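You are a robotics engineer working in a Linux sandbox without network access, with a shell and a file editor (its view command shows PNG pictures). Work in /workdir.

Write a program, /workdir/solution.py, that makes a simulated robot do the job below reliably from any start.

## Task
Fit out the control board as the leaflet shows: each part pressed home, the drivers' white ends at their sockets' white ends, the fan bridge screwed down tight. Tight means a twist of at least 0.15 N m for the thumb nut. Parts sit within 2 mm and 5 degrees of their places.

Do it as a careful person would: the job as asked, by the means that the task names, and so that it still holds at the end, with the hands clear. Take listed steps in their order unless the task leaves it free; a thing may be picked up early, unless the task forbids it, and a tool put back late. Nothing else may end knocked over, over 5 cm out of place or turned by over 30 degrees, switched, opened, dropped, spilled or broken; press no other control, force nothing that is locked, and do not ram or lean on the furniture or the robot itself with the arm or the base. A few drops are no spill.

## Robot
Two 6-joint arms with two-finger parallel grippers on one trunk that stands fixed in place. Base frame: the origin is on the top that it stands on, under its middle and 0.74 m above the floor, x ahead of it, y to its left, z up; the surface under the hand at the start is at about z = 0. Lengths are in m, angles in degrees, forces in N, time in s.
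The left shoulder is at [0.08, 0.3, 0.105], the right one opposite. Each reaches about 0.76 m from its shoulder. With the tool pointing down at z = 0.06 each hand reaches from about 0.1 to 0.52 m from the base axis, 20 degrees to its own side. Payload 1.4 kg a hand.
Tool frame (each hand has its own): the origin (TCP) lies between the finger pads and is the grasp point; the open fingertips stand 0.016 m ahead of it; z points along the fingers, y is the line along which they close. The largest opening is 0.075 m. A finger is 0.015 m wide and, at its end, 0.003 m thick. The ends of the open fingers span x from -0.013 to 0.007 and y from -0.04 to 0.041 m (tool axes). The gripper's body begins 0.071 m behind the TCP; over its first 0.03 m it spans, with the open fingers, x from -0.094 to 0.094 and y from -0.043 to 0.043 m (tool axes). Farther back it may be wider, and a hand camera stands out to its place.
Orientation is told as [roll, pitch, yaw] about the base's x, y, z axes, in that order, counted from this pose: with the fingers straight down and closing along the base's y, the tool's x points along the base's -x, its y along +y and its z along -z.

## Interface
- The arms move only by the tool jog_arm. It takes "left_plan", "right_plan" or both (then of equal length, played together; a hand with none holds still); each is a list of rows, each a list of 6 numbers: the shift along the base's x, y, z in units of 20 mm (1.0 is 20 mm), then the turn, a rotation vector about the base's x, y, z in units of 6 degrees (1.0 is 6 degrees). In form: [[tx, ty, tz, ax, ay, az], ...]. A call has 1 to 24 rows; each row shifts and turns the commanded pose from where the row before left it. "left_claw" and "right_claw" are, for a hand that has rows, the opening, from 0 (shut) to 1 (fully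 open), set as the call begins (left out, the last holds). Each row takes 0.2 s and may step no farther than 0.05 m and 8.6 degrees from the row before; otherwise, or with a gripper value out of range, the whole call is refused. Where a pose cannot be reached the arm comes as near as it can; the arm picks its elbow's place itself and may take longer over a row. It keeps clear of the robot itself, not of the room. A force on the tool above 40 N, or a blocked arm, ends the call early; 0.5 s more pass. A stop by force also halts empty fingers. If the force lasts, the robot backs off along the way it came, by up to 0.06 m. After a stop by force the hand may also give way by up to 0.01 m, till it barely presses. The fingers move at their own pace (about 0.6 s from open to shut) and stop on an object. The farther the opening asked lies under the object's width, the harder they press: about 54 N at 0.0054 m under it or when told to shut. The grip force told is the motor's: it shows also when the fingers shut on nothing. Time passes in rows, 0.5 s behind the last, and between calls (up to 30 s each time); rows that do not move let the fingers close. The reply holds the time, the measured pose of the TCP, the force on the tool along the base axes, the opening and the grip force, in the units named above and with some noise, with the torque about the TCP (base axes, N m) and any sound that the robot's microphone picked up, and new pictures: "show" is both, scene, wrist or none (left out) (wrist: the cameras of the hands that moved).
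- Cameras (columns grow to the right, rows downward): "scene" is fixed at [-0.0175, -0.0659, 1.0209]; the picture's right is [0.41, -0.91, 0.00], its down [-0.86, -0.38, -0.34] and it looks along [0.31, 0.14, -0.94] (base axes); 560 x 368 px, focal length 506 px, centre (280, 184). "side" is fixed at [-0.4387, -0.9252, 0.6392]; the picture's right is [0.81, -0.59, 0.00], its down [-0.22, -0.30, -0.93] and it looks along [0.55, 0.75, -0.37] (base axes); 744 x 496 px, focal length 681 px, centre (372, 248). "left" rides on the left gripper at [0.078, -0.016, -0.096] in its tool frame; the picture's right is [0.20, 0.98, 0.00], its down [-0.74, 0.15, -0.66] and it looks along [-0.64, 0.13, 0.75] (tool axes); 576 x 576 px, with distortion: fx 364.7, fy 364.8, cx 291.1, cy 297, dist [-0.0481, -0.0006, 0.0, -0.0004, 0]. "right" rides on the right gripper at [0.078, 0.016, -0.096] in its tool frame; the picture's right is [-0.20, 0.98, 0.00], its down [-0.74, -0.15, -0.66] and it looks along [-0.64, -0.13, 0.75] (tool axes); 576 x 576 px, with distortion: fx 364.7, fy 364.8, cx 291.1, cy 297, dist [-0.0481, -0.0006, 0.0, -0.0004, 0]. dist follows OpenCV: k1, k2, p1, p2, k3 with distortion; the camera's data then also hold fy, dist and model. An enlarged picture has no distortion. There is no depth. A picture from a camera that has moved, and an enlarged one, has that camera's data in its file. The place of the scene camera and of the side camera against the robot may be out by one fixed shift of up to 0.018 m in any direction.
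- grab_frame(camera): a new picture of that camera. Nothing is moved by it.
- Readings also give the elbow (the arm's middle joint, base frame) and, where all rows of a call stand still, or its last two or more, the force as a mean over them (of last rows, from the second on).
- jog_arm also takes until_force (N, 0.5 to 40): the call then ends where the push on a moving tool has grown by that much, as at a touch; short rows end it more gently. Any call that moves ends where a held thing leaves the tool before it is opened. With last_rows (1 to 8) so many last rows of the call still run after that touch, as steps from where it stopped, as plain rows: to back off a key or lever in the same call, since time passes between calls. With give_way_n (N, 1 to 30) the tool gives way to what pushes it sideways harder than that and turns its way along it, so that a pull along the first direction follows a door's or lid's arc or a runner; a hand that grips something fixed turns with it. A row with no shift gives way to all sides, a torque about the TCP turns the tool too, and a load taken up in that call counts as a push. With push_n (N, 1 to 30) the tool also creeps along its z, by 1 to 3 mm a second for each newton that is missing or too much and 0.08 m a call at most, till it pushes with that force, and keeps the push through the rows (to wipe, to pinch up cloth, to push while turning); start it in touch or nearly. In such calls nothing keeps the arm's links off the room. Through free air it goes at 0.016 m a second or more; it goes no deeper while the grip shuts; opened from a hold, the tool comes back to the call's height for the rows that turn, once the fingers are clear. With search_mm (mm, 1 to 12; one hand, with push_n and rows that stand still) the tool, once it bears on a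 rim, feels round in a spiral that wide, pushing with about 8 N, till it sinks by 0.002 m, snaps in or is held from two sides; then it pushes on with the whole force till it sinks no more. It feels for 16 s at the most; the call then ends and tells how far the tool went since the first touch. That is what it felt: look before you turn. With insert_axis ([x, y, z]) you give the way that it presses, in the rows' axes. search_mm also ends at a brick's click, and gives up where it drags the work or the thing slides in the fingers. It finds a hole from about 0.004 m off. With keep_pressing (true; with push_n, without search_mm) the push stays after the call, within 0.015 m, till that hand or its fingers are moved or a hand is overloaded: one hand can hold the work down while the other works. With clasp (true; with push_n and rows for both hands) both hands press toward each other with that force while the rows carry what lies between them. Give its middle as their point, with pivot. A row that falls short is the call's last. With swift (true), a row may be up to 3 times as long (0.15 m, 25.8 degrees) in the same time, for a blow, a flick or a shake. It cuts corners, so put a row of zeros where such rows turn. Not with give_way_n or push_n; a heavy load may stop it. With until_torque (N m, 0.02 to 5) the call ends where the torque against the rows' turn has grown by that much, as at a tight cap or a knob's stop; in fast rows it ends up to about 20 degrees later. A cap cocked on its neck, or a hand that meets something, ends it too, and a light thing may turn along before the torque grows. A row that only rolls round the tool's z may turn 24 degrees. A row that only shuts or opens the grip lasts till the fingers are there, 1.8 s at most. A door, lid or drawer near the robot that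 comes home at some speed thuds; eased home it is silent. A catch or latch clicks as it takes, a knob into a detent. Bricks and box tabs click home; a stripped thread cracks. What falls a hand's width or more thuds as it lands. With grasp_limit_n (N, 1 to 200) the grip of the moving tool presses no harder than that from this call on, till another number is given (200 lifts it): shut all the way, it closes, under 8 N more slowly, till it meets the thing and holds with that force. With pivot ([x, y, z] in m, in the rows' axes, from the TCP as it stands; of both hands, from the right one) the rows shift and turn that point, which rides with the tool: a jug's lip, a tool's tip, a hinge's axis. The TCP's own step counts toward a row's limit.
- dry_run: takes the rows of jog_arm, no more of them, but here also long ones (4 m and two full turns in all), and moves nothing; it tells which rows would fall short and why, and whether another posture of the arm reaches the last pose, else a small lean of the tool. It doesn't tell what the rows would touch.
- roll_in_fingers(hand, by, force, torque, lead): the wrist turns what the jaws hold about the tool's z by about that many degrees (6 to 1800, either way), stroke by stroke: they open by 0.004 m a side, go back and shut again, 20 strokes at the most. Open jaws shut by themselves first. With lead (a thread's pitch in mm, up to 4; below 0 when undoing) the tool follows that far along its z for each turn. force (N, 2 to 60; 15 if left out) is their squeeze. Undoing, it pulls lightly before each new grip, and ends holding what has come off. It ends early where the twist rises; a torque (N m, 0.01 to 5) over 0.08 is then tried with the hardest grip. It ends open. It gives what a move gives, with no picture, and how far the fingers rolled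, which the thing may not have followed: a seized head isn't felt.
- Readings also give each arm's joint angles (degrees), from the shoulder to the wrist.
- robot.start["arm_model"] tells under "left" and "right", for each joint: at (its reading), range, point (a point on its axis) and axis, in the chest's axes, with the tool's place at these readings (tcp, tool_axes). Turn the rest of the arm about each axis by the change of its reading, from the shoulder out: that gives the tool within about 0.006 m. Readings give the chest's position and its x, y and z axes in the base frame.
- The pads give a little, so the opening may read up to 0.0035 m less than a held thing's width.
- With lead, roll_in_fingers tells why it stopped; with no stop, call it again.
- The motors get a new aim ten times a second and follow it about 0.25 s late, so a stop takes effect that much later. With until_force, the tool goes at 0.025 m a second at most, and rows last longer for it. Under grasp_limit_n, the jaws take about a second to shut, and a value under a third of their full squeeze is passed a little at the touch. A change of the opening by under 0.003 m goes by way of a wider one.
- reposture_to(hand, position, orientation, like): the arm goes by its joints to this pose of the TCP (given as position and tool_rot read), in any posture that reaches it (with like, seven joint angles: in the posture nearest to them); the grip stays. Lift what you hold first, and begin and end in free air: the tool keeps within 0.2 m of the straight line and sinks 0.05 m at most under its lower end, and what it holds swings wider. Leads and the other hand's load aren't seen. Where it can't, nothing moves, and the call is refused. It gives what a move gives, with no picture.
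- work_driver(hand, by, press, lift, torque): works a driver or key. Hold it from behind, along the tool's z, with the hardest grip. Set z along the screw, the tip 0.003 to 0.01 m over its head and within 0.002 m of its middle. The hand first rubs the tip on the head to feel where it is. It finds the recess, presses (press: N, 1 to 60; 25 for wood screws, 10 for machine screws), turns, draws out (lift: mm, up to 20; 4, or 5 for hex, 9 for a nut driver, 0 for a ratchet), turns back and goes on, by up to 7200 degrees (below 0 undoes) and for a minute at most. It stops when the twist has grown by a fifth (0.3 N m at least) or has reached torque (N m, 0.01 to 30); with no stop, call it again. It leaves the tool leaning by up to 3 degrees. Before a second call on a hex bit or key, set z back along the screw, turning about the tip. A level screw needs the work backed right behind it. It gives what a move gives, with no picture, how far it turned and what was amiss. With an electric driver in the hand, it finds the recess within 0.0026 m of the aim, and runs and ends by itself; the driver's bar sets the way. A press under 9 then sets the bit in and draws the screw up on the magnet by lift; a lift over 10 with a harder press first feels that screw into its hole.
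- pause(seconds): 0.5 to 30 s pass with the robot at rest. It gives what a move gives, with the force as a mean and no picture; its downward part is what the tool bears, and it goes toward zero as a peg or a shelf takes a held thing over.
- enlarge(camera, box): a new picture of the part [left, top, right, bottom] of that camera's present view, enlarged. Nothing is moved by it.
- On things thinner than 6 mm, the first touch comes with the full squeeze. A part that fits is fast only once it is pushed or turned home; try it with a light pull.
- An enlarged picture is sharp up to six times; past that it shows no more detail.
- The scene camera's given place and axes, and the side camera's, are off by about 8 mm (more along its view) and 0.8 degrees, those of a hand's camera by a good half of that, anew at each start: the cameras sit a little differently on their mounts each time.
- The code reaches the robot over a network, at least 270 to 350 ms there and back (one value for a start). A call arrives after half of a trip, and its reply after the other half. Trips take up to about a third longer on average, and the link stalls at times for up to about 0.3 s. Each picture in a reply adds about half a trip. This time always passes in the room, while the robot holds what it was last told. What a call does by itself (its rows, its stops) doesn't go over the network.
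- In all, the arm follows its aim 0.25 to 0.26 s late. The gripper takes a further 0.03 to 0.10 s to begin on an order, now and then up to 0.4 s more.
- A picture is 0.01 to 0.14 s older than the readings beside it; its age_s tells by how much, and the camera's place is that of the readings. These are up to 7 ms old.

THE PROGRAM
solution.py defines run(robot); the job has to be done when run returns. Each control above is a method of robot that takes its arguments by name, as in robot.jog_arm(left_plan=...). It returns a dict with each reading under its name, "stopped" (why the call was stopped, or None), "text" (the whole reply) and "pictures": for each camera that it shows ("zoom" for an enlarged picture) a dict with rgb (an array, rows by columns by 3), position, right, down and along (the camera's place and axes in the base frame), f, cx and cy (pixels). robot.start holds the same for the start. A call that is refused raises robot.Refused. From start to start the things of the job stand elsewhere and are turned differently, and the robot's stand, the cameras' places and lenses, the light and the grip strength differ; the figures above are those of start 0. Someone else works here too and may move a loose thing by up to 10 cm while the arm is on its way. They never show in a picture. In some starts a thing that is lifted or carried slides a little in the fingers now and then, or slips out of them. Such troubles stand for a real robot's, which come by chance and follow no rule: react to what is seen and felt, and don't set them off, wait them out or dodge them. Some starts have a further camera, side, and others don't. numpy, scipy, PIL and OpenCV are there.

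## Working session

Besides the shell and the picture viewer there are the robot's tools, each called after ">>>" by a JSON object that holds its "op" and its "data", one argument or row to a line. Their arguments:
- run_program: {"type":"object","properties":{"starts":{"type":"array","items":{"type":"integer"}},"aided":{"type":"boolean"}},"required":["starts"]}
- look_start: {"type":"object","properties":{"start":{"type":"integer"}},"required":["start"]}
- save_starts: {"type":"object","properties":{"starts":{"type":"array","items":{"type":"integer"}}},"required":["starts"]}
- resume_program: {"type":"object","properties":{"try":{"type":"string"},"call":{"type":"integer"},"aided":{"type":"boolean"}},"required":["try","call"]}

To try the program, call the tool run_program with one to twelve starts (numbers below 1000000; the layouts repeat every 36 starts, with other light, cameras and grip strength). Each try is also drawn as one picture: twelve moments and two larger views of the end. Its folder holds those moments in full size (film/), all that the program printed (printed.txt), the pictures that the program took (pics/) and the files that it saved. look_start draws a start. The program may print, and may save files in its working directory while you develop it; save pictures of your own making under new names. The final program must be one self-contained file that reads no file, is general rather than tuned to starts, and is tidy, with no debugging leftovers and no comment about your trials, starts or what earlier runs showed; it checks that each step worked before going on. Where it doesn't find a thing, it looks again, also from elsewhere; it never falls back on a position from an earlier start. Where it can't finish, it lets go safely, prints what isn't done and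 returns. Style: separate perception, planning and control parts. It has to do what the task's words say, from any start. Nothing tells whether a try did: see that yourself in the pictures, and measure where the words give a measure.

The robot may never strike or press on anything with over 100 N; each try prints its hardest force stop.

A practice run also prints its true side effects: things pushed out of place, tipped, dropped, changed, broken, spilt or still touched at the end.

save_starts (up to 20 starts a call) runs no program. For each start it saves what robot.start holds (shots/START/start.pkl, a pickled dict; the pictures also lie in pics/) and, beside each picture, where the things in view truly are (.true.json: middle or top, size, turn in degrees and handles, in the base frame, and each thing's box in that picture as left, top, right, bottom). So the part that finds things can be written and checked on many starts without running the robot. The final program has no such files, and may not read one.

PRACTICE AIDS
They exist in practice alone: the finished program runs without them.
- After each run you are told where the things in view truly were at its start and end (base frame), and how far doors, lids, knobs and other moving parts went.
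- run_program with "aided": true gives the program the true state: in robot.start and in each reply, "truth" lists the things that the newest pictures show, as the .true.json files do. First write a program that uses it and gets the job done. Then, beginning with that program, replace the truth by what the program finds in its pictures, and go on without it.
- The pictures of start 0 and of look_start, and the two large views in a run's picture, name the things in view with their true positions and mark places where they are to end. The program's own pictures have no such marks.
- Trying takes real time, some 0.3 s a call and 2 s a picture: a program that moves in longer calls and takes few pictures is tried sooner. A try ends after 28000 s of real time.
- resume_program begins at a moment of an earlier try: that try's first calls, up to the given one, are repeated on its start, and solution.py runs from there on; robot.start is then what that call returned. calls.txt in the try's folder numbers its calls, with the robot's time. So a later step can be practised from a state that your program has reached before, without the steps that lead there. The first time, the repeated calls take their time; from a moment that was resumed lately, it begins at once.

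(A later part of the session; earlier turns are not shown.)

```bash
cd /workdir; cat src/00_head.py src/10_geometry.py src/30_fit.py
```

```text
"""Fits out the control board: drivers, fuses, relay, plugs, fan bridge and thumb nuts.

Sections: geometry, models of the things, perception, planning, control, the job.
Lengths are in mm and angles in degrees; a pose is a 4 x 4 matrix.
"""
import itertools
import os
from dataclasses import dataclass, field

os.environ.setdefault("OPENBLAS_NUM_THREADS", "1")

import cv2
import numpy as np
from numpy.lib.stride_tricks import sliding_window_view
from scipy.spatial.transform import Rotation

cv2.setNumThreads(1)


# ======================================================================================
# Geometry
# ======================================================================================

EX, EY, EZ = np.eye(3)


def unit(v):
    return v / (np.linalg.norm(v, axis=-1, keepdims=True) + 1e-12)


def rot(vector):
    """Rotation matrix of a rotation vector in degrees."""
    return cv2.Rodrigues(np.radians(np.asarray(vector, float)))[0]


def rotvec(matrix):
    return Rotation.from_matrix(matrix[:3, :3]).as_rotvec(degrees=True)


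def angle_between(a, b):
    return float(np.degrees(np.arccos(np.clip(unit(a) @ unit(b), -1, 1))))


def rot_between(a, b):
    """The smallest rotation that takes direction a to direction b."""
    axis = np.cross(a, b)
    if np.linalg.norm(axis) < 1e-9:
        axis = np.cross(a, EY if abs(a[1]) < 0.9 else EX)
    return rot(unit(axis) * angle_between(a, b))


def pose(position=(0, 0, 0), rotation=None):
    out = np.eye(4)
    out[:3, 3] = position
    if rotation is not None:
        out[:3, :3] = rotation
    return out


def inv(T):
    return pose(-T[:3, :3].T @ T[:3, 3], T[:3, :3].T)


def apply(T, points):
    return np.asarray(points, float) @ T[:3, :3].T + T[:3, 3]


def shifted(T, offset):
    return pose(T[:3, 3] + offset, T[:3, :3])


def nudged(T, step):
    """T shifted by step[:3] and turned about its own origin by step[3:]."""
    return pose(T[:3, 3] + step[:3], rot(step[3:]) @ T[:3, :3])


def difference(A, B):
    """The step with which nudged(B, step) is A."""
    return np.r_[A[:3, 3] - B[:3, 3], rotvec(A[:3, :3] @ B[:3, :3].T)]


def pose_gap(A, B):
    """Distance and angle between two poses."""
    step = difference(A, B)
    return float(np.linalg.norm(step[:3])), float(np.linalg.norm(step[3:]))


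class Solid:
    """A convex prism: a polygon drawn out along one axis from lo to hi.

    Its edges are rounded by `radius`; a `decal` is a flat marking, of which only the outline
    shows; `fine` marks detail that is left out of coarse searches.
    """

    def __init__(self, polygon, axis, lo, hi, material, radius=0.0, decal=False, fine=False):
        polygon = np.asarray(polygon, float)
        count = len(polygon)
        across = [k for k in range(3) if k != axis]
        self.corners = np.zeros((2 * count, 3))
        self.corners[:, across] = np.tile(polygon, (2, 1))
        self.corners[:, axis] = np.repeat([lo, hi], count)
        sides = np.roll(polygon, -1, axis=0) - polygon
        outward = unit(sides[:, ::-1] * [1, -1])
        outward *= np.sign(np.sum(outward * (polygon - polygon.mean(0)), axis=1))[:, None]
        self.normals = np.zeros((count + 2, 3))
        self.normals[:count, across] = outward
        self.normals[count:, axis] = np.sign(lo - hi), np.sign(hi - lo)
        self.offsets = (self.normals @ self.corners.T).max(axis=1)
        # An edge is: two corners, two faces, and whether the surface is smooth across it.
        self.edges = [(count + i, count + (i + 1) % count, i, count + 1, 0) for i in range(count)]
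        if not decal:
            self.edges += [(i, (i + 1) % count, i, count, 0) for i in range(count)]
            self.edges += [(i, count + i, (i - 1) % count, i, int(count > 8)) for i in range(count)]
        self.material, self.radius, self.decal, self.fine = material, radius, decal, fine


def rectangle(u, v, width, height):
    return [(u + a * width / 2, v + b * height / 2) for a, b in ((-1, -1), (1, -1), (1, 1), (-1, 1))]


def circle(u, v, diameter, sides=16, phase=0.0):
    angles = np.radians(phase) + np.arange(sides) * 2 * np.pi / sides
    return np.c_[u + diameter / 2 * np.cos(angles), v + diameter / 2 * np.sin(angles)]


def block(x, y, width, depth, bottom, top, material, **options):
    return Solid(rectangle(x, y, width, depth), 2, bottom, top, material, **options)


def marking(polygon, axis, level, outward, material, **options):
    return Solid(polygon, axis, level, level + 0.03 * outward, material, decal=True, **options)


class Shape:
    """A rigid thing made of solids, ready for casting rays and for tracing its edges."""

    def __init__(self, solids):
        self.solids = solids
        most = max(len(s.normals) for s in solids)
        self.faces_each = most
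        self.normals = np.zeros((len(solids), most, 3))
        self.offsets = np.ones((len(solids), most))
        ends, faces, flags = [], [], []
        for i, s in enumerate(solids):
            self.normals[i, :len(s.normals)] = s.normals
            self.offsets[i, :len(s.normals)] = s.offsets
            edges = np.array(s.edges)
            ends.append(s.corners[edges[:, :2]])
            faces.append(edges[:, 2:4] + i * most)
            flags.append(np.c_[edges[:, 4], np.tile([s.radius, s.decal, s.fine], (len(edges), 1))])
        self.ends, self.edge_faces, flags = (np.concatenate(v) for v in (ends, faces, flags))
        self.smooth, self.decal, self.fine = (flags[:, k] > 0 for k in (0, 2, 3))
        self.radius = flags[:, 1]
        self.face_normals = self.normals.reshape(-1, 3)
        self.face_offsets = self.offsets.ravel()
        self.face_materials = np.repeat([MATERIAL_INDEX[s.material] for s in solids], most)
        self.lo = np.array([s.corners.min(0) for s in solids])
        self.hi = np.array([s.corners.max(0) for s in solids])
        pick = np.array(list(itertools.product((False, True), repeat=3)))
        self.boxes = np.where(pick, self.hi[:, None], self.lo[:, None])
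        self.corners = np.concatenate([s.corners for s in solids if not s.decal])
        self.centre = (self.lo.min(0) + self.hi.max(0)) / 2
        self.reach = np.linalg.norm(self.corners - self.centre, axis=1).max()

    def cast(self, in_camera, slopes):
        """First face (-1: none) and its depth on each ray (x/z, y/z) of the camera."""
        face, depth = np.full(len(slopes), -1), np.full(len(slopes), np.inf)
        boxes = apply(in_camera, self.boxes)
        flat = boxes[..., :2] / np.maximum(boxes[..., 2:], 1.0)
        lo, hi = flat.min(1), flat.max(1)
        x, y = slopes[:, :1], slopes[:, 1:]
        ray, solid = np.nonzero((x > lo[:, 0]) & (x < hi[:, 0]) & (y > lo[:, 1]) & (y < hi[:, 1]))
        if not len(ray):
            return face, depth
        eye = inv(in_camera)[:3, 3]
        directions = np.c_[slopes, np.ones(len(slopes))] @ in_camera[:3, :3]
        rate = np.einsum("pfk,pk->pf", self.normals[solid], directions[ray]) + 1e-12
        reach = (self.offsets - self.normals @ eye)[solid] / rate
        entries = np.where(rate < 0, reach, -np.inf)
        first, near = entries.argmax(1), entries.max(1)
        hits = np.flatnonzero((near > 0) & (near < np.where(rate > 0, reach, np.inf).min(1)))
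        hits = hits[np.argsort(-near[hits])]
        face[ray[hits]] = solid[hits] * self.faces_each + first[hits]
        depth[ray[hits]] = near[hits]
        return face, depth

    def edge_points(self, edge, share, eye):
        """Points on edges as seen from the eye; rounded edges lie a little inside."""
        start, end = self.ends[edge, 0], self.ends[edge, 1]
        points = start + (end - start) * share[:, None]
        normals = self.face_normals[self.edge_faces[edge]]
        both = normals.sum(1)
        grazing = unit(np.cross(end - start, points - eye))
        grazing *= np.sign(np.sum(grazing * both, axis=1))[:, None]
        crease = (np.einsum("pfk,pk->pf", normals, eye - points) > 0).all(1)
        return points + self.radius[edge, None] * (np.where(crease[:, None], unit(both), grazing) - both)


# ======================================================================================
# Perception: pictures and fitting shapes to them
# ======================================================================================

class View:
    """An undistorted picture and the pose of the camera that took it."""

    def __init__(self, picture, camera=None, balance=(1.0, 1.0, 1.0)):
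        self.rgb = picture["rgb"].astype(np.float32) * np.float32(balance)
        self.f, self.centre = float(picture["f"]), np.array([picture["cx"], picture["cy"]], float) - 0.5
        self.camera = camera_pose(picture) if camera is None else camera
        self.size = np.array(self.rgb.shape[1::-1])
        self._blurred = {}

    def blurred(self, sigma):
        if sigma not in self._blurred:
            self._blurred[sigma] = cv2.GaussianBlur(self.rgb, (0, 0), sigma)
        return self._blurred[sigma]

    def pixels(self, points):
        local = apply(inv(self.camera), points)
        return self.centre + self.f * local[..., :2] / np.maximum(local[..., 2:], 1.0)

    def depth(self, point):
        return float(apply(inv(self.camera), point)[2])

    def slopes(self, pixels):
        return (pixels - self.centre) / self.f

    def rays(self, pixels):
        slopes = self.slopes(np.asarray(pixels, float))
        return np.concatenate([slopes, np.ones_like(slopes[..., :1])], -1) @ self.camera[:3, :3].T

    def on_level(self, pixels, height):
        rays = self.rays(pixels)
        return self.camera[:3, 3] + rays * (height - self.camera[2, 3]) / np.minimum(rays[..., 2:], -1e-3)

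    def contains(self, pixels, margin=0.0):
        return np.all((pixels >= margin) & (pixels <= self.size - 1 - margin), axis=-1)

    def hidden(self, pixels, depths, blockers):
        """Which pixels show one of the blockers (shape, pose) in front of these depths."""
        out = np.zeros(len(pixels), bool)
        for shape, where in blockers:
            out |= shape.cast(inv(self.camera) @ where, self.slopes(pixels))[1] < depths
        return out


def camera_pose(picture):
    axes = np.column_stack([picture[k] for k in ("right", "down", "along")])
    return pose(np.array(picture["position"]) * 1000, Rotation.from_matrix(axes).as_matrix())


def sample(image, pixels):
    pixels = pixels.astype(np.float32)
    return cv2.remap(image, pixels[..., 0], pixels[..., 1], cv2.INTER_LINEAR, borderMode=cv2.BORDER_REPLICATE)


class Outline:
    """Points on the edges of a shape that a view shows, and the materials on either side."""

    def __init__(self, view, shape, where, spacing, blockers=(), coarse=False):
        in_camera = inv(view.camera) @ where
        eye = inv(in_camera)[:3, 3]
        facing = (shape.face_normals @ eye > shape.face_offsets)[shape.edge_faces]
        shown = np.where(shape.smooth, facing[:, 0] != facing[:, 1], facing.any(1))
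        shown = np.where(shape.decal, facing[:, 1], shown) & ~(shape.fine & coarse)
        ends = view.pixels(apply(where, shape.ends))
        shown &= (ends.max(1) > 0).all(1) & (ends.min(1) < view.size).all(1)
        along = ends[:, 1] - ends[:, 0]
        wanted = np.minimum(np.linalg.norm(along, axis=1), 2000) * shown / spacing
        counts = np.diff(np.floor(np.r_[0, np.cumsum(wanted)] + 0.5)).astype(int)
        edge = np.repeat(np.arange(len(counts)), counts)
        share = (np.arange(len(edge)) - np.repeat(np.cumsum(counts) - counts, counts) + 0.5) / counts[edge]
        points = shape.edge_points(edge, share, eye)
        pixels = view.pixels(apply(where, points))
        inside = view.contains(pixels, 3)
        edge, share, points, pixels = edge[inside], share[inside], points[inside], pixels[inside]
        depths = apply(in_camera, points)[:, 2]
        normals = unit(along[edge][:, ::-1] * [1, -1])
        aside = normals * (0.5 + 0.5 * shape.radius[edge] * view.f / depths)[:, None]
        face, depth = shape.cast(in_camera, view.slopes(np.concatenate([pixels - aside, pixels + aside])))
        face, depth = face.reshape(2, -1), depth.reshape(2, -1)
        own = (face // shape.faces_each == shape.edge_faces[edge, 0] // shape.faces_each) & (face >= 0)
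        keep = own.any(0) & (own | (depth > depths - 0.6)).all(0)
        materials = np.where(face >= 0, shape.face_materials[face], 0)
        parallel = np.sum(shape.face_normals[face[0]] * shape.face_normals[face[1]], axis=1) > 0.9
        keep &= ~((materials[0] == materials[1]) & parallel)
        keep[keep] = ~view.hidden(pixels[keep], depths[keep] - 0.5, blockers)
        self.edge, self.share, self.points = edge[keep], share[keep], points[keep]
        self.pixels, self.normals, self.materials = pixels[keep], normals[keep], materials[:, keep]

    def __len__(self):
        return len(self.edge)

    def responses(self, view, span, step):
        """How much the picture looks like each edge at offsets across it, and its plain slope."""
        offsets = np.arange(-span - 3, span + 4) * step
        spots = self.pixels[:, None] + self.normals[:, None] * offsets[:, None]
        along = (self.normals[:, ::-1] * [1, -1])[:, None] * 1.5 * step
        image = view.blurred(0.7 * step)
        colour = (sample(image, spots - along) + sample(image, spots) + sample(image, spots + along)) / 3
        slope = (colour[:, 4:-2] - colour[:, 2:-4])
        mean = (colour[:, :-6] + colour[:, 6:] + colour[:, 3:-3]) / 3
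        level = np.linalg.norm(mean, axis=2) + 60
        hue = unit(mean + 4)
        shade = np.sum(slope * hue, axis=2)
        tint = slope - shade[..., None] * hue
        before, after = self.materials
        order = np.sign(SHADE_RANK[after] - SHADE_RANK[before]) * (np.abs(SHADE_RANK[after] - SHADE_RANK[before]) > 1)
        change = HUES[after] - HUES[before]
        change = unit(change) * (np.linalg.norm(change, axis=1, keepdims=True) > 0.12)
        shade = np.where(order[:, None] == 0, np.abs(shade), np.maximum(shade * order[:, None], -0.25 * shade * order[:, None]))
        tinted = np.einsum("pok,pk->po", tint, change)
        tinted = np.where(change.any(1)[:, None], tinted, 0.5 * np.linalg.norm(tint, axis=2))
        return np.maximum(shade + 2.0 * tinted, 0) / level, np.linalg.norm(slope, axis=2)

    def candidates(self, view, span, step, count=3):
        """Offsets in pixels of the likeliest edges near each point, and their strengths (0 to 1)."""
        response, slope = self.responses(view, span + 1, step)
        peaks = (slope[:, 1:-1] >= slope[:, :-2]) & (slope[:, 1:-1] > slope[:, 2:])
        strength = response[:, 1:-1] * peaks
        best = np.argsort(-strength, axis=1)[:, :count]
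        left, middle, right = (np.take_along_axis(slope, best + k, 1) for k in range(3))
        offsets = best - span + np.clip(0.5 * (right - left) / np.maximum(2 * middle - left - right, 1e-6), -0.5, 0.5)
        strength = np.take_along_axis(strength, best, 1) ** 2
        return offsets * step, strength / (strength + 0.07 ** 2)

    def jacobian(self, view, where):
        """Pixels across each edge per mm of shift and per degree of turn of the shape."""
        lever = self.points @ where[:3, :3].T
        local = apply(inv(view.camera), lever + where[:3, 3])
        sideways = np.sum(self.normals * local[:, :2], axis=1) / local[:, 2]
        gradient = (np.c_[self.normals, -sideways] * view.f / local[:, 2:]) @ view.camera[:3, :3].T
        return np.c_[gradient, np.radians(np.cross(lever, gradient))]


@dataclass
class Fit:
    """A fitted pose, its information matrix, and how well the picture bears it out."""
    pose: np.ndarray
    information: np.ndarray
    support: float = 0.0
    evidence: float = 0.0
    points: int = 0

    def spread(self):
        return np.sqrt(np.diag(np.linalg.inv(self.information)))


def belief(shift, turn):
    """Information matrix of a pose that is known to within so many mm and degrees."""
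    return np.diag(np.r_[np.broadcast_to(shift, 3), np.broadcast_to(turn, 3)] ** -2.0)


def fit_shape(view, shape, start, prior, reach=1.5, blockers=(), expected=None, quick=False):
    """Moves a shape from its start pose till its edges lie on the picture's, up to `reach` mm away."""
    expected = start if expected is None else expected
    scale = view.f / max(view.depth(apply(start, shape.centre)), 60.0)
    ranges = [max(reach * scale, 3.0)]
    while ranges[-1] > 4.0:
        ranges.append(ranges[-1] / (2.5 if quick else 2.0))
    where, information = start, prior
    for search in ranges + ([] if quick else [2.5]):
        step = max(1, int(round(search / 7)))
        outline = Outline(view, shape, where, 7.0 if quick or step > 1 else 4.0, blockers, coarse=search > 1.2 * scale)
        if len(outline) < 12:
            return Fit(where, prior)
        offsets, strengths = outline.candidates(view, int(np.ceil(search / step)), step)
        J = outline.jacobian(view, where)
        bias, move = difference(expected, where), np.zeros(6)
        for width in np.maximum(search * np.array([0.6, 0.45, 0.35, 0.25, 0.2]), 0.6):
            misses = offsets - (J @ move)[:, None]
            weights = strengths * np.exp(-0.5 * (misses / width) ** 2)
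            total = weights.sum(1)
            target = (weights * offsets).sum(1) / (total + 1e-9)
            weight = total / (total + 0.25) / (4 * width) ** 2
            information = J.T @ (J * weight[:, None]) + prior
            move = np.linalg.solve(information, J.T @ (weight * target) + prior @ bias)
        where = nudged(where, move)
    misses = offsets - (J @ move)[:, None]
    found = (strengths * np.exp(-0.5 * (misses / 1.2) ** 2)).max(1)
    contrast = outline.materials[0] != outline.materials[1]
    length = (7.0 if quick else 4.0) / scale
    evidence = length * np.sum(found - np.where(contrast, 0.45, 0.2))
    return Fit(where, information, float(found[contrast].mean()) if contrast.any() else 0.0, evidence, len(outline))


def likeness(rgb, material):
    """How much each colour looks like the material, whatever its shading (0 to 1)."""
    colour = np.float32(MATERIALS[material][0])
    tint, wanted = rgb - rgb.mean(-1, keepdims=True), colour - colour.mean()
    strength = np.linalg.norm(tint, axis=-1)
    off_hue = np.degrees(np.arccos(np.clip(tint @ unit(wanted) / (strength + 1e-3), -1, 1)))
    saturation = strength / (np.linalg.norm(rgb, axis=-1) + 25) / (np.linalg.norm(wanted) / np.linalg.norm(colour))
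    return np.clip((24 - off_hue) / 10, 0, 1) * np.clip((saturation - 0.35) / 0.2, 0, 1)


def covered(view, shape, where, spacing):
    """Pixels on a grid that the shape covers, their materials and their depths."""
    corners = view.pixels(apply(where, shape.corners))
    lo, hi = np.maximum(corners.min(0), 0), np.minimum(corners.max(0), view.size - 1)
    grid = np.stack(np.meshgrid(*(np.arange(np.ceil(a / spacing), b / spacing) for a, b in zip(lo, hi))), -1)
    grid = grid.reshape(-1, 2) * spacing
    face, depth = shape.cast(inv(view.camera) @ where, view.slopes(grid))
    return grid[face >= 0], shape.face_materials[face[face >= 0]], depth[face >= 0]


def colour_evidence(view, kind, where, blockers=()):
    """Area in mm2 of the picture whose colour speaks for the part being there, less that against."""
    if kind.colour is None:
        return 0.0
    scale = view.f / view.depth(apply(where, kind.shape.centre))
    pixels, materials, depths = covered(view, kind.shape, where, 0.6 * scale)
    seen = ~view.hidden(pixels, depths, blockers)
    if not seen.any():
        return 0.0
    alike = likeness(sample(view.blurred(0.7), pixels[None, seen])[0], kind.colour)
    body = materials[seen] == MATERIAL_INDEX[kind.colour]
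    return 0.36 * float(np.sum(np.where(body, 1.3 * alike - 0.3, 0.3 - 0.8 * alike)))


def search_part(view, kind, centre, rotations, radius, blockers=(), keep=8):
    """Slides the part, in each rotation, over the picture round a point; the best poses first."""
    depth = view.depth(centre)
    zoom = min(2.0 * depth / view.f, 1.0)
    slide, half = int(radius * zoom * view.f / depth), int((radius + kind.shape.reach * 1.2 + 3) * zoom * view.f / depth)
    corner = view.pixels(centre) - half / zoom
    grid = np.stack(np.meshgrid(*2 * [np.arange(2 * half + 1)]), -1) / zoom + corner
    image = sample(view.blurred(round(max(0.45 / zoom, 0.5), 1)), grid)
    usable = view.contains(grid)
    usable &= ~view.hidden(grid.reshape(-1, 2), depth + 10, blockers).reshape(usable.shape)
    level = np.linalg.norm(cv2.blur(image, (5, 5)), axis=2) + 60
    dx, dy = (cv2.Sobel(image, cv2.CV_32F, a, 1 - a) / 4 for a in (1, 0))
    angles = np.radians(np.arange(8) * 22.5)
    slopes = np.array([np.linalg.norm(dx * np.cos(a) + dy * np.sin(a), axis=2) / level for a in angles], np.float32)
    slopes = np.maximum(slopes - 0.7 * np.roll(slopes, 4, axis=0), 0) ** 2
    maps = [cv2.GaussianBlur(cv2.dilate(s / (s + 0.1 ** 2), np.ones((2, 2))), (0, 0), 0.8) - 0.3 for s in slopes]
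    alike = likeness(image, kind.colour) if kind.colour else np.full(usable.shape, 0.25)
    maps = np.array(maps + [1.3 * alike - 0.3, 0.3 - 0.8 * alike], np.float32) * usable
    windows = sliding_window_view(maps, (2 * slide + 1, 2 * slide + 1), axis=(1, 2))
    found, pitch = [], 1.5 * view.f / depth
    for rotation in rotations:
        where = pose(centre - rotation @ kind.shape.centre, rotation)
        outline = Outline(view, kind.shape, where, pitch, coarse=True)
        inner, materials, _ = covered(view, kind.shape, where, pitch)
        direction = np.round(np.degrees(np.arctan2(outline.normals[:, 1], outline.normals[:, 0])) / 22.5).astype(int) % 8
        layer = np.r_[direction, np.where(materials == MATERIAL_INDEX.get(kind.colour), 8, 9)]
        weights = np.r_[np.where(outline.materials[0] == outline.materials[1], 0.8, 1.5), np.full(len(inner), 2.25 * COLOUR_WEIGHT)]
        spots = np.round((np.concatenate([outline.pixels, inner]) - corner) * zoom).astype(int) - slide
        spots = np.clip(spots, 0, windows.shape[1] - 1)
        score = np.tensordot(np.float32(weights), windows[layer, spots[:, 1], spots[:, 0]], 1)
        row, column = np.unravel_index(score.argmax(), score.shape)
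        shift = view.camera[:3, :2] @ (np.array([column, row]) - slide) / zoom * depth / view.f
        found.append((float(score.max()), shifted(where, shift)))
    found.sort(key=lambda item: -item[0])
    best = []
    for _, where in found:
        if len(best) < keep and all(pose_gap(where, other)[1] > 25 for other in best):
            best.append(where)
    return best


COLOUR_WEIGHT = 0.3
```

```bash
cd /workdir; cat dev/models0.py dev/env.py dev/util.py dev/t1.py dev/probe_lib.py dev/mk.sh dev/truth.py dev/mont.py dev/tile.py
```

```text
MATERIALS = {  # colour, rank of brightness
    "ground": ((100, 103, 110), 2), "black": ((45, 45, 47), 1), "slot": ((12, 12, 12), -1), "white": ((225, 225, 218), 4),
    "metal": ((185, 187, 190), 3), "brass": ((170, 130, 45), 2), "blue": ((30, 75, 175), 2), "gold": ((200, 135, 30), 2),
    "sky": ((40, 125, 205), 2), "red": ((210, 35, 35), 2), "yellow": ((230, 170, 25), 3), "green": ((60, 150, 75), 3),
    "orange": ((230, 110, 30), 3), "pcb": ((25, 105, 55), 2), "tan": ((200, 150, 90), 3), "pink": ((232, 150, 165), 3),
}
MATERIAL_INDEX = {name: i for i, name in enumerate(MATERIALS)}
HUES = unit(np.array([colour for colour, _ in MATERIALS.values()], float))
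SHADE_RANK = np.array([rank for _, rank in MATERIALS.values()])
def blade(u,width,length,ch):
    w=width/2
    return [(u-w,0),(u-w,-length+ch),(u-w+ch*0.8,-length),(u+w-ch*0.8,-length),(u+w,-length+ch),(u+w,0)]
def driver(p,colour='blue'):
    S=[block(0,0,p['w'],p['d'],0,p['h1'],'black'),block(0,0,p['w2'],p['d2'],p['h1'],p['h2'],colour),
       block(0,p['wy'],p['ww'],p['wd'],p['h2'],p['wh'],'white',radius=.3),block(0,p['sy'],p['sw'],p['sd'],p['h2'],p['sh'],colour)]
    for k in range(6): S.append(block((k-2.5)/5*(p['sw']-p['ft']),p['sy'],p['ft'],p['sd'],p['sh'],p['top'],colour,fine=0<k<5))
    for sx in(-1,1):
        for k in range(8): S.append(block(sx*p['px'],(k-3.5)*p['pp'],p['pt'],p['pt'],-p['pl'],0,'brass',fine=0<k<7))
    return S
DRIVER=dict(w=15.2,d=20.3,h1=2.5,w2=15.2,d2=20.3,h2=4.1,wy=-8.1,ww=15,wd=4,wh=8.6,sy=2,sw=14,sd=14,sh=7,ft=1.1,top=17,px=6.35,pp=2.54,pt=.7,pl=6)
def plug(p):
    S=[block(0,0,p['w'],p['d'],0,p['h'],'green',radius=.5)]
    for x,w in((p['x1'],p['w1']),(p['x2'],p['w2'])): S.append(Solid(blade(x,w,p['pl'],1.),1,p['py']-p['pd']/2,p['py']+p['pd']/2,'green'))
    for sx in(-1,1):
        S.append(marking(rectangle(sx*p['qx'],p['qy'],p['qw'],p['qd']),2,p['h'],1,'black'))
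        S.append(Solid(circle(sx*p['cx'],p['cz'],p['cd']),1,-p['d']/2,-p['d']/2-p['ch'],'metal'))
        S.append(marking(rectangle(sx*p['cx'],p['cz'],p['cd']*.95,.8),1,-p['d']/2-p['ch'],-1,'black',fine=True))
    return S
PLUG=dict(w=17,d=11.6,h=15,x1=-3.6,w1=6.4,x2=4.4,w2=4.6,pl=8,pd=7,py=0,qx=3.8,qy=.8,qw=4.6,qd=5,cx=3.8,cz=9,cd=4.6,ch=.3)
def relay(p):
    S=[block(0,0,p['w'],p['d'],0,p['h'],'yellow',radius=p['r'])]
    for x in(p['x1'],p['x2'],p['x3']): S.append(Solid(blade(0,p['bw'],p['pl'],1.2),0,x-.4,x+.4,'metal'))
    return S
RELAY=dict(w=22.5,d=15,h=26,r=.6,x1=-7.8,x2=2.6,x3=7.6,bw=6.3,pl=8)
def fuse(p,colour='red'):
    S=[block(0,0,p['w'],p['d'],0,p['h'],colour,radius=.4),block(0,0,p['cw'],p['cd'],p['h'],p['top'],colour,radius=.4)]
    for sx in(-1,1): S.append(Solid(blade(sx*p['bx'],p['bw'],p['pl'],1.),1,-.35,.35,'metal'))
    return S
FUSE=dict(w=18.5,d=4.5,h=10.3,cw=19.1,cd=5.1,top=12.3,bx=4.65,bw=5.2,pl=6.5)
def nut(p):
    return [Solid(circle(0,0,p['nd'],24),2,0,p['nh'],'metal'),Solid(circle(0,0,p['d'],32),2,p['nh'],p['h'],'metal'),
            marking(circle(0,0,p['td'],32),2,p['h'],1,'white'),marking(circle(0,0,p['hole']),2,p['h']+.03,1,'black')]
NUT=dict(nd=12,nh=10,d=22.5,h=22,td=20.5,hole=5.4)
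def bridge(p):
    S=[block(0,0,p['w'],p['d'],0,p['h'],'orange',radius=.5)]
    for sx in(-1,1):
        x=sx*p['fx']
        S+=[marking(circle(sx*p['hx'],0,p['hole']),2,p['h'],1,'black'),block(x,0,p['fw'],p['fw'],p['h'],p['top'],'black'),marking(circle(x,0,p['hub'],24),2,p['top'],1,'white')]
        S+=[marking(circle(x+a*p['sx'],b*p['sx'],p['sd'],12),2,p['top']+.3,1,'metal',fine=True) for a in(-1,1) for b in(-1,1)]
    return S
BRIDGE=dict(w=172,d=44,h=4,fx=24,hx=76,hole=6.5,fw=40,top=14.5,hub=16,sx=16,sd=4.4)
def board(p):
    S=[block(0,0,p['w'],p['d'],-1.6,0,'pcb'),block(0,0,p['bw'],p['bd'],-p['z'],-p['z']+p['bh'],'pcb',radius=1.)]
    for k in range(4):
        x=-45+30*k
        S+=[block(x,p['sy'],p['sw'],p['sd'],0,p['sh'],'black'),block(x,p['sy']-p['sd']/2-p['wd']/2,p['ww'],p['wd'],0,p['wh'],'white')]
        S+=[marking(rectangle(x+s*6.35,p['sly'],p['slw'],p['sll']),2,p['sh'],1,'slot',fine=True) for s in(-1,1)]
        S.append(Solid(circle(x,p['cy'],p['cd']),2,0,p['ch'],'metal'))
    for x in(p['p1'],p['p2']):
        S+=[block(x,p['py'],p['pw'],p['pd'],0,p['ph'],'green'),marking(rectangle(x,p['py'],p['pmw'],p['pmd']),2,p['ph'],1,'pcb',fine=True)]
    for x in(p['f1'],p['f2']):
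        S+=[block(x,p['fy'],p['fw'],p['fd'],0,p['fh'],'black')]+[marking(rectangle(x+s*p['fsx'],p['fy'],p['fsw'],p['fsd']),2,p['fh'],1,'slot',fine=True) for s in(-1,1)]
    S+=[block(p['rx'],p['ry'],p['rw'],p['rd'],0,p['rh'],'black')]+[marking(rectangle(p['rx']+p[s],p['ry'],p['rsw'],p['rsd']),2,p['rh'],1,'slot',fine=True) for s in('r1','r2','r3')]
    for s in(-1,1):
        S+=[Solid(circle(s*p['ox'],p['oy'],p['od'],6,30),2,0,p['oh'],'brass'),Solid(circle(s*p['ox'],p['oy'],p['td']),2,p['oh'],p['th'],'metal')]
        S+=[marking(circle(s*p['kx'],t*p['ky'],p['kd']),2,p['kh'],1,'metal') for t in(-1,1)]
    for k,x in enumerate([p['m1']+6*i for i in range(11)]+[p['m2']+6*i for i in range(9)]):
        for y,m in((p['my1'],'black'),(p['my2'],'tan' if (k if k<11 else k-11)%2==0 else 'black')):
            S+=[block(x,y,p['mw'],p['md'],0,p['mh'],'metal',fine=True),marking(rectangle(x,y,p['mi'],p['md']),2,p['mh'],1,m,fine=True)]
    S+=[block(p['ix'],p['iy'],p['iw'],p['iw'],0,p['ih'],'black'),block(p['ix'],p['iy'],p['il'],p['ip'],0,p['iz'],'metal'),block(p['ix'],p['iy'],p['ip'],p['il'],0,p['iz'],'metal')]
    return S
BOARD=dict(w=180,d=110,bw=194,bd=124,z=14,bh=5,sy=30,sw=19,sd=24,sh=8.5,wd=3,ww=19,wh=8.5,sly=30,slw=3,sll=21,cy=53,cd=6,ch=9,p1=-68,p2=-36,py=-28,pw=19,pd=13,ph=9,pmw=15.5,pmd=9,
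 f1=-3,f2=30,fy=-28,fw=21,fd=7.5,fh=9,fsx=4.65,fsw=7.6,fsd=3,rx=66,ry=-28,rw=24,rd=17,rh=10,r1=-7.8,r2=2.6,r3=7.6,rsw=3,rsd=8.5,ox=76,oy=30,od=10.4,oh=34,td=5,th=48,kx=85,ky=50,kd=5,kh=1.5,
 m1=-80,m2=32,my1=0,my2=-9,mw=3.4,md=1.6,mh=.8,mi=2,ix=0,iy=-3,iw=14,ih=1.5,il=17,ip=12,iz=.4)
import sys,pickle,time
sys.path.insert(0,'/workdir/dev')
for f in('src/00_head.py','src/10_geometry.py','dev/models0.py','src/30_fit.py'): exec(compile(open('/workdir/'+f).read(),f,'exec'))
from util import pics
def draw(view,shape,T,im=None,col=(0,255,255),blockers=()):
    im=np.clip(view.rgb[...,::-1],0,255).astype(np.uint8).copy() if im is None else im
    o=Outline(view,shape,T,3,blockers)
    for p in o.pixels: im[int(round(p[1])),int(round(p[0]))]=col
    return im
def tile(ims,c,out,sc=1):
    h=max(i.shape[0] for i in ims); w=max(i.shape[1] for i in ims); r=(len(ims)+c-1)//c
    m=np.zeros((r*h,c*w,3),np.uint8)
    for k,i in enumerate(ims): m[k//c*h:k//c*h+i.shape[0],k%c*w:k%c*w+i.shape[1]]=i
    cv2.imwrite(out,cv2.resize(m,None,fx=sc,fy=sc,interpolation=cv2.INTER_AREA))
import pickle,numpy as np,cv2,sys
sys.path.insert(0,'/workdir/dev')
from probe_lib import Rof,Rot,R0
np.set_printoptions(precision=3,suppress=True,linewidth=170)
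def pics(run):
    out={}
    for n,k,r in pickle.load(open(f'/workdir/runs/{run}/log.pkl','rb')):
        for p in r.get('pictures',{}).values():
            if 'name' in p: out[p['name']]=p
    return out
def proj(p,X):
    v=X-p['position']; z=v@p['along']
    return np.stack([p['cx']+p['f']*(v@p['right'])/z,p['cy']+p['f']*(v@p['down'])/z],-1)
def rect(p,O,ex,ey,xr,yr,ppm,step=10,gamma=1):
    xs=np.arange(xr[0],xr[1],1/ppm); ys=np.arange(yr[1],yr[0],-1/ppm)
    X=O+(xs[None,:,None]*ex+ys[:,None,None]*ey)/1000
    uv=proj(p,X).astype(np.float32)
    im=cv2.remap(p['rgb'],uv[...,0],uv[...,1],cv2.INTER_LINEAR)[...,::-1]
    im=(255*(im/255.)**gamma).astype(np.uint8).copy()
    grid(im,xr,yr,ppm,step); return im
def grid(im,xr,yr,ppm,step):
    o=im.copy()
    for x in np.arange(np.ceil(xr[0]/step)*step,xr[1],step):
        u=int(round((x-xr[0])*ppm)); cv2.line(o,(u,0),(u,im.shape[0]),(0,255,255),1); cv2.putText(im,'%g'%x,(u+2,10),0,.35,(0,0,255))
    for y in np.arange(np.ceil(yr[0]/step)*step,yr[1],step):
        v=int(round((yr[1]-y)*ppm)); cv2.line(o,(0,v),(im.shape[1],v),(0,255,255),1); cv2.putText(im,'%g'%y,(2,v-2),0,.35,(0,0,255))
    im[:]=cv2.addWeighted(im,.7,o,.3,0)
exec(open('/workdir/dev/env.py').read())
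from types import SimpleNamespace as NS
K={'driver':NS(shape=Shape(driver(DRIVER)),colour='blue'),'gold':NS(shape=Shape(driver(DRIVER,'gold')),colour='gold'),'plug':NS(shape=Shape(plug(PLUG)),colour='green'),'relay':NS(shape=Shape(relay(RELAY)),colour='yellow'),
 'fuse':NS(shape=Shape(fuse(FUSE)),colour='red'),'sky':NS(shape=Shape(fuse(FUSE,'sky')),colour='sky'),'nut':NS(shape=Shape(nut(NUT)),colour=None),'bridge':NS(shape=Shape(bridge(BRIDGE)),colour='orange')}
UPS=[EZ,-EZ,EX,-EX,EY,-EY]
res={}
for run in['005_start0','005_start5','005_start10','005_start3','005_start7','008_start1']:
    for n,p in pics(run).items():
        base=n.rstrip('0123456789_')
        if base not in K: continue
        v=View(p); c=np.array(p['truth']['centre'])*1000; t=time.time(); best=None
        for kn in {'driver':['driver','gold'],'fuse':['fuse','sky']}.get(base,[base]):
            k=K[kn]
            if k.colour and likeness(v.rgb,k.colour).sum()<3000: continue
            ups=[EZ] if base in('nut','bridge') else UPS
            rots=[rot(EZ*y)@rot_between(u,EZ) for u in ups for y in range(0,360 if base!='nut' else 1,15 if base!='bridge' else 5)]
            for T in search_part(v,k,c,rots,22,keep=6):
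                f=fit_shape(v,k.shape,T,belief(10,8),reach=2.0 if base!='bridge' else 6)
                sc=f.evidence+COLOUR_WEIGHT*colour_evidence(v,k,f.pose)
                if best is None or sc>best[0]: best=(sc,f,kn)
        if best is None: continue
        sc,f,kn=best; res[run,n]=(kn,f.pose,f.support)
        print(run,n,kn,'score %.0f sup %.2f'%(sc,f.support),'dc',np.round(apply(f.pose,K[kn].shape.centre)-c,1),'up',np.round(f.pose[2,:3],2),'t %.1f'%(time.time()-t))
pickle.dump(res,open('/workdir/tmp/init.pkl','wb'))
import numpy as np, cv2, pickle, time, os
from scipy.spatial.transform import Rotation as Rot
R0=np.diag([-1.,1,-1])
def Rof(rpy): return Rot.from_euler('xyz',rpy,degrees=True).as_matrix()@R0
class P:
    def __init__(s,robot):
        s.r=robot; s.last=robot.start; s.log=[('start',{},robot.start)]; s.n=0
        s.cmd={h:(np.array(robot.start[h+'_position']),Rof(robot.start[h+'_tool_rot'])) for h in('left','right')}
    def call(s,name,**k):
        t=time.time(); r=getattr(s.r,name)(**k); s.log.append((name,k,r))
        if 'left_position' in r: s.last=r
        r['wall']=time.time()-t
        return r
    def pose(s,h): return np.array(s.last[h+'_position']),Rof(s.last[h+'_tool_rot'])
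    def rel(s,h,d,rv=(0,0,0),n=None,still=0,**k):
        d=np.array(d,float); rv=np.array(rv,float)
        if n is None: n=int(max(1,np.ceil(np.linalg.norm(d)/0.03),np.ceil(np.linalg.norm(rv)/8)))
        row=list(d/n/0.02)+list(rv/n/6)
        rows=[row]*n+[[0.]*6]*still
        while rows:
            r=s.call('jog_arm',**{h+'_plan':rows[:24]},**k); rows=rows[24:]
        p,R=s.cmd[h]; s.cmd[h]=(p+d,Rot.from_rotvec(rv,degrees=True).as_matrix()@R)
        return r
    def goto(s,h,p,R,**k):
        p0,R0_=s.cmd[h]
        return s.rel(h,np.array(p)-p0,Rot.from_matrix(R@R0_.T).as_rotvec(degrees=True),**k)
    def show(s,h,tag=''):
        p,R=s.pose(h); pc,Rc=s.cmd[h]; l=s.last
        print(tag,'t',l['clock'],'p',p,'err',np.round((p-pc)*1000,1),np.round(Rot.from_matrix(R@Rc.T).as_rotvec(degrees=True),1),'F',l[h+'_contact_force'],'gap',l[h+'_finger_gap'],l['stopped'],'wall %.1f'%l.get('wall',0))
    def pic(s,cam,name,box=None):
        r=s.call('grab_frame',camera=cam) if box is None else s.call('enlarge',camera=cam,box=[int(b) for b in box])
        p=list(r['pictures'].values())[0]; p['name']=name; p['cam']=cam; p['state']={k:v for k,v in s.last.items() if k not in('pictures','text')}
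        cv2.imwrite(name+'.png',p['rgb'][...,::-1]); return p
    def zoom(s,cam,name,X,half,pic):
        v=np.array(X)-pic['position']; x,y,z=[v@pic[k] for k in('right','down','along')]
        u,w=pic['cx']+pic['f']*x/z,pic['cy']+pic['f']*y/z; hh=half/z*pic['f']
        H,W=pic['rgb'].shape[:2]
        u=np.clip(u,hh,W-hh); w=np.clip(w,hh,H-hh)
        return s.pic(cam,name,[u-hh,w-hh,u+hh,w+hh])
    def save(s): pickle.dump(s.log,open('log.pkl','wb'))

class Kin:
    """Closed-form joints of one arm."""
    def __init__(self, model, chest):
        keep=[0,1,3,4,5,6]
        self.at=np.array(model['at'])[keep]; self.range=np.array(model['range'])[keep]
        self.pts=np.array(model['point'])[keep]+chest; ax=np.array(model['axis'])[keep]; self.axes=ax/np.linalg.norm(ax,axis=1)[:,None]
        self.tcp=np.array(model['tcp'])+chest
        self.R=Rot.from_matrix(np.array(model['tool_axes']).T).as_matrix()
        P,A=self.pts,self.axes
        wrist=P[4]+A[4]*((P[5]-P[4])@A[4])
        self.wrist=self.R.T@(wrist-self.tcp)
        self.upper=np.linalg.norm(P[2]-P[1]); self.fore=np.linalg.norm(P[3]-P[2]); self.hand=np.linalg.norm(wrist-P[3])
        self.shoulder=np.linalg.norm((P[1]-P[0])[:2])
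        raw=self._angles(self.tcp,self.R)
        side=np.array([-np.sin(raw[0]),np.cos(raw[0]),0])
        self.sign=np.sign([A[0][2],A[1]@side,A[2]@side,A[3]@side,A[4]@np.cross(side,[0,0,1]),A[5]@self.R[:,2]])
        self.zero=self.at-self.sign*np.degrees(raw)
    def _angles(self,p,R):
        w=p+R@self.wrist-[self.pts[0][0],self.pts[0][1],self.pts[1][2]]
        az=np.arctan2(w[1],w[0]); out=np.array([np.cos(az),np.sin(az),0]); side=np.array([-out[1],out[0],0])
        z=R[:,2]; lean=np.arcsin(np.clip(z@side,-1,1)); dip=np.arctan2(-z[2],z@out)
        if dip<-np.pi/2: dip+=2*np.pi
        r=w@out-self.shoulder-self.hand*np.cos(dip); h=w[2]+self.hand*np.sin(dip)
        c=(r*r+h*h-self.upper**2-self.fore**2)/(2*self.upper*self.fore)
        if abs(c)>1: return None
        el=np.arccos(c); sh=-np.arctan2(h,r)-np.arctan2(self.fore*np.sin(el),self.upper+self.fore*c)
        u=out*np.sin(dip)+np.array([0,0,np.cos(dip)])
        roll=np.arctan2(u@R[:,1],-u@R[:,0])
        return np.array([az,sh,el,dip-sh-el,lean,roll])
    def ik(self,p,R):
        a=self._angles(np.asarray(p,float),R)
        return None if a is None else self.zero+self.sign*np.degrees(a)
    def margin(self,p,R):
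        q=self.ik(p,R)
        return -99 if q is None else min((q-self.range[:,0]).min(),(self.range[:,1]-q).min())
    def fk(self,q):
        p,R=self.tcp.copy(),self.R.copy()
        for i in range(5,-1,-1):
            M=Rot.from_rotvec(self.axes[i]*np.radians(q[i]-self.at[i])).as_matrix()
            p=M@(p-self.pts[i])+self.pts[i]; R=M@R
        return p,R

def setup(robot):
    s=P(robot); s.kin={h:Kin(robot.start['arm_model'][h],np.array(robot.start['chest position'])) for h in('left','right')}
    return s
def travel(s,h,p,R,zsafe=0.10,**k):
    """dev mover: joint-interpolated path with lifted middle"""
    kin=s.kin[h]; p0,Rc=s.cmd[h]
    way=[(p0,Rc)]
    if np.linalg.norm((np.array(p)-p0)[:2])>0.06 and (p0[2]<zsafe or p[2]<zsafe):
        way+=[(np.r_[p0[:2],max(zsafe,p0[2])],Rc),(np.r_[p[:2],max(zsafe,p[2])],R)]
    way.append((np.array(p,float),R))
    rows=[]; pc,Rcur=p0,Rc
    for (a,Ra),(b,Rb) in zip(way[:-1],way[1:]):
        qa,qb=kin.ik(a,Ra),kin.ik(b,Rb)
        n=int(max(1,np.ceil(np.linalg.norm(b-a)/0.04)))
        while True:
            seq=[(a+(b-a)*t,kin.fk(qa+(qb-qa)*t)[1] if t<1 else Rb) for t in np.linspace(0,1,n+1)[1:]]
            Rs=[Ra]+[x[1] for x in seq]
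            if max(Rot.from_matrix(y@x.T).magnitude() for x,y in zip(Rs[:-1],Rs[1:]))<np.radians(8.3): break
            n+=1
        for pp,RR in seq:
            rows.append(list((pp-pc)/0.02)+list(Rot.from_matrix(RR@Rcur.T).as_rotvec(degrees=True)/6)); pc,Rcur=pp,RR
    rows.append([0.]*6)
    while rows:
        r=s.call('jog_arm',**{h+'_plan':[[float(v) for v in r] for r in rows[:24]]},**k); rows=rows[24:]
        if r['stopped']: print('STOP',r['stopped'])
    s.cmd[h]=(np.array(p,float),R)
    return r
CAM={'left':(np.array([0.078,-0.016,-0.096]),np.array([[0.20,0.98,0],[-0.74,0.15,-0.66],[-0.64,0.13,0.75]])),
     'right':(np.array([0.078,0.016,-0.096]),np.array([[-0.20,0.98,0],[-0.74,-0.15,-0.66],[-0.64,-0.13,0.75]]))}
def wristcam(s,h):
    p,R=s.pose(h); c,A=CAM[h]
    return dict(position=p+R@c,right=R@A[0],down=R@A[1],along=R@A[2],f=364.7,cx=291.1,cy=297.,rgb=np.zeros((576,576)))
def jrows(s,h,qs,**k):
    kin=s.kin[h]; pc,Rc=s.cmd[h]; rows=[]
    for q in qs:
        pp,RR=kin.fk(q)
        rows.append([float(v) for v in list((pp-pc)/0.02)+list(Rot.from_matrix(RR@Rc.T).as_rotvec(degrees=True)/6)]); pc,Rc=pp,RR
    r=s.call('jog_arm',**{h+'_plan':rows},**k); s.cmd[h]=(pc,Rc); r['qcmd']=np.array(qs[-1]); r['q']=kin.ik(*s.pose(h)); r['tau']=tau(s,h)
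    return r
def tau(s,h):
    kin=s.kin[h]; p,R=s.pose(h); q=kin.ik(p,R); p,R=kin.fk(q); out=[]
    F=np.array(s.last[h+'_contact_force']); T=np.array(s.last[h+'_torque'])
    for i in range(6):
        d=np.zeros(6); d[i]=0.01; p2,R2=kin.fk(q+d)
        out.append(((p2-p)@F+Rot.from_matrix(R2@R.T).as_rotvec()@T)/np.radians(0.01))
    return np.array(out)
#!/bin/bash
cat /workdir/dev/probe_lib.py $1 > /workdir/solution.py
import json,glob,numpy as np
def things(s):
    out=[]
    for f in glob.glob(f'/workdir/shots/{s}/pics/*.true.json'):
        for t in json.load(open(f))['things']:
            if not any(o['name']==t['name'] and o['centre']==t['centre'] for o in out): out.append(t)
    return out
if __name__=='__main__':
    import collections
    allt=collections.defaultdict(list)
    for s in range(36):
        T=things(s)
        c=collections.Counter(t['name'] for t in T)
        print(s, sum(c[k] for k in ['stepper driver','terminal plug','blade fuse','plug-in relay','thumb nut','fan bridge']), [(t['name'][:9],t['centre'],t['yaw'],t['tilt'],t['foot_top_z']) for t in T if t['name'] in ('stepper driver','terminal plug','plug-in relay','thumb nut','fan bridge','blade fuse') and (t['tilt'] not in ((0,) if t['name']!='blade fuse' else (87,)) or t['foot_top_z'][0]>0.001 and t['name']!='stepper driver')])
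        for t in T: allt[t['name']].append(t['centre']+[t['yaw'],t['tilt']])
    for k,v in allt.items():
        v=np.array(v); print(k,len(v),v.min(0),v.max(0))
    im=np.full((800,1400,3),255,np.uint8)
    import cv2
    col={'stepper driver':(255,0,0),'terminal plug':(0,160,0),'blade fuse':(0,0,255),'plug-in relay':(0,200,255),'thumb nut':(100,100,100),'fan bridge':(0,100,255),'parts stand':(0,0,0),'antistatic pad':(255,0,255)}
    P=lambda x,y:(int(700-y*1300),int(780-x*1300))
    for k in col:
        for v in allt[k]:
            cv2.circle(im,P(*v[:2]),5,col[k],-1)
            if k=='fan bridge':
                d=np.array([np.cos(np.radians(v[3])),np.sin(np.radians(v[3]))])*0.086
                cv2.line(im,P(*(np.array(v[:2])+d)),P(*(np.array(v[:2])-d)),col[k],1)
    for x in np.arange(0,0.61,0.1): cv2.line(im,P(x,-.5),P(x,.5),(200,200,200)); cv2.putText(im,f'{x:.1f}',P(x,.52),0,.5,(0,0,0))
    for y in np.arange(-.5,0.51,0.1): cv2.line(im,P(0,y),P(.6,y),(200,200,200)); cv2.putText(im,f'{y:.1f}',P(0,y),0,.5,(0,0,0))
    cv2.circle(im,P(.06,.3),20,(0,0,0));cv2.circle(im,P(.06,-.3),20,(0,0,0))
    cv2.imwrite('/workdir/tmp/a.png',im)
import pickle,cv2,numpy as np,sys
def load(s): return pickle.load(open(f'/workdir/shots/{s}/start.pkl','rb'))
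if __name__=='__main__':
    for k in range(4):
        ims=[]
        for s in range(k*9,k*9+9):
            d=load(s); im=d['scene']['rgb'].copy() if 'scene' in d else d['pictures']['scene']['rgb'].copy()
            cv2.putText(im,str(s),(5,20),0,0.7,(255,255,0),2)
            ims.append(cv2.resize(im,(560,368)))
        m=np.vstack([np.hstack(ims[i*3:i*3+3]) for i in range(3)])
        cv2.imwrite(f'/workdir/tmp/m{k}.png',m[...,::-1])
    for s in range(36):
        d=load(s); print(s,[k for k in d if k in('scene','side','left','right','pictures')], d['scene']['position'],d['scene']['along'],d['scene']['f'],d['scene']['rgb'].shape, d['left_position'],d['right_position'])
import cv2,sys,numpy as np
# tile.py out cols scale files...
out=sys.argv[1]; c=int(sys.argv[2]); sc=float(sys.argv[3]); fs=sys.argv[4:]
ims=[cv2.imread(f) for f in fs]
ims=[cv2.resize(i,None,fx=sc,fy=sc,interpolation=cv2.INTER_CUBIC if sc>1 else cv2.INTER_AREA) for i in ims]
h=max(i.shape[0] for i in ims); w=max(i.shape[1] for i in ims)
r=(len(ims)+c-1)//c
m=np.zeros((r*h,c*w,3),np.uint8)
for k,i in enumerate(ims):
    cv2.putText(i,fs[k].split('/')[-1][:-4],(3,14),0,0.5,(0,255,255),1)
    m[k//c*h:k//c*h+i.shape[0],k%c*w:k%c*w+i.shape[1]]=i
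cv2.imwrite(out,m)
```

```bash
cd /workdir; ls runs/005_start0 runs/006_start0 runs/008_start1 runs/003_start0| head -150 | tr '\n' ' '; python dev/tile.py tmp/a.png 3 0.8 runs/005_start0/boardw0.png runs/005_start0/boardw4.png runs/005_start0/boardw8.png runs/005_start0/boardn0.png runs/005_start0/boardn4.png runs/005_start0/boardn8.png
```

```text
runs/003_start0: calls.txt film film.png pics printed.txt solution.py z0.png z1.png z2.png z3.png z4.png z5.png z6.png z7.png z8.png z9.png  runs/005_start0: boardn0.png boardn1.png boardn2.png boardn3.png boardn4.png boardn5.png boardn6.png boardn7.png boardn8.png boardw0.png boardw1.png boardw2.png boardw3.png boardw4.png boardw5.png boardw6.png boardw7.png boardw8.png bridge0_1.png bridge0_2.png bridge0_4.png bridge0_5.png calls.txt driver1_0.png driver1_1.png driver1_2.png driver1_4.png driver1_5.png driver1_6.png film film.png fuse7_1.png fuse7_2.png fuse7_4.png fuse7_5.png fuse8_1.png fuse8_2.png fuse8_4.png fuse8_5.png log.pkl nut10_0.png nut10_1.png nut10_2.png nut10_3.png nut10_4.png nut10_5.png nut10_6.png pics plug6_1.png plug6_2.png plug6_4.png plug6_5.png printed.txt relay9_0.png relay9_1.png relay9_2.png relay9_4.png relay9_5.png relay9_6.png solution.py  runs/006_start0: calls.txt d_joint60.png d_joint61.png d_joint62.png d_joint63.png d_joint64.png d_joint65.png d_none0.png d_none2.png d_none4.png film film.png gn0.png gn1.png gn2.png gn3.png gn4.png gs0.png gs1.png gs2.png gs3.png gs4.png gw0.png gw1.png gw2.png gw3.png gw4.png left0.0.png left0.3.png left1.0.png log.pkl pics printed.txt right0.0.png right0.3.png right1.0.png solution.py  runs/008_start1: bridge0_0.png bridge0_1.png bridge0_2.png bridge0_3.png bridge0_4.png calls.txt film film.png gn0.png gn1.png gn2.png gn3.png gn4.png gw0.png gw1.png gw2.png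 gw3.png gw4.png log.pkl nut10_0.png nut10_1.png nut10_2.png nut10_3.png nut10_4.png nut11_0.png nut11_1.png nut11_2.png nut11_3.png nut11_4.png pics 
```

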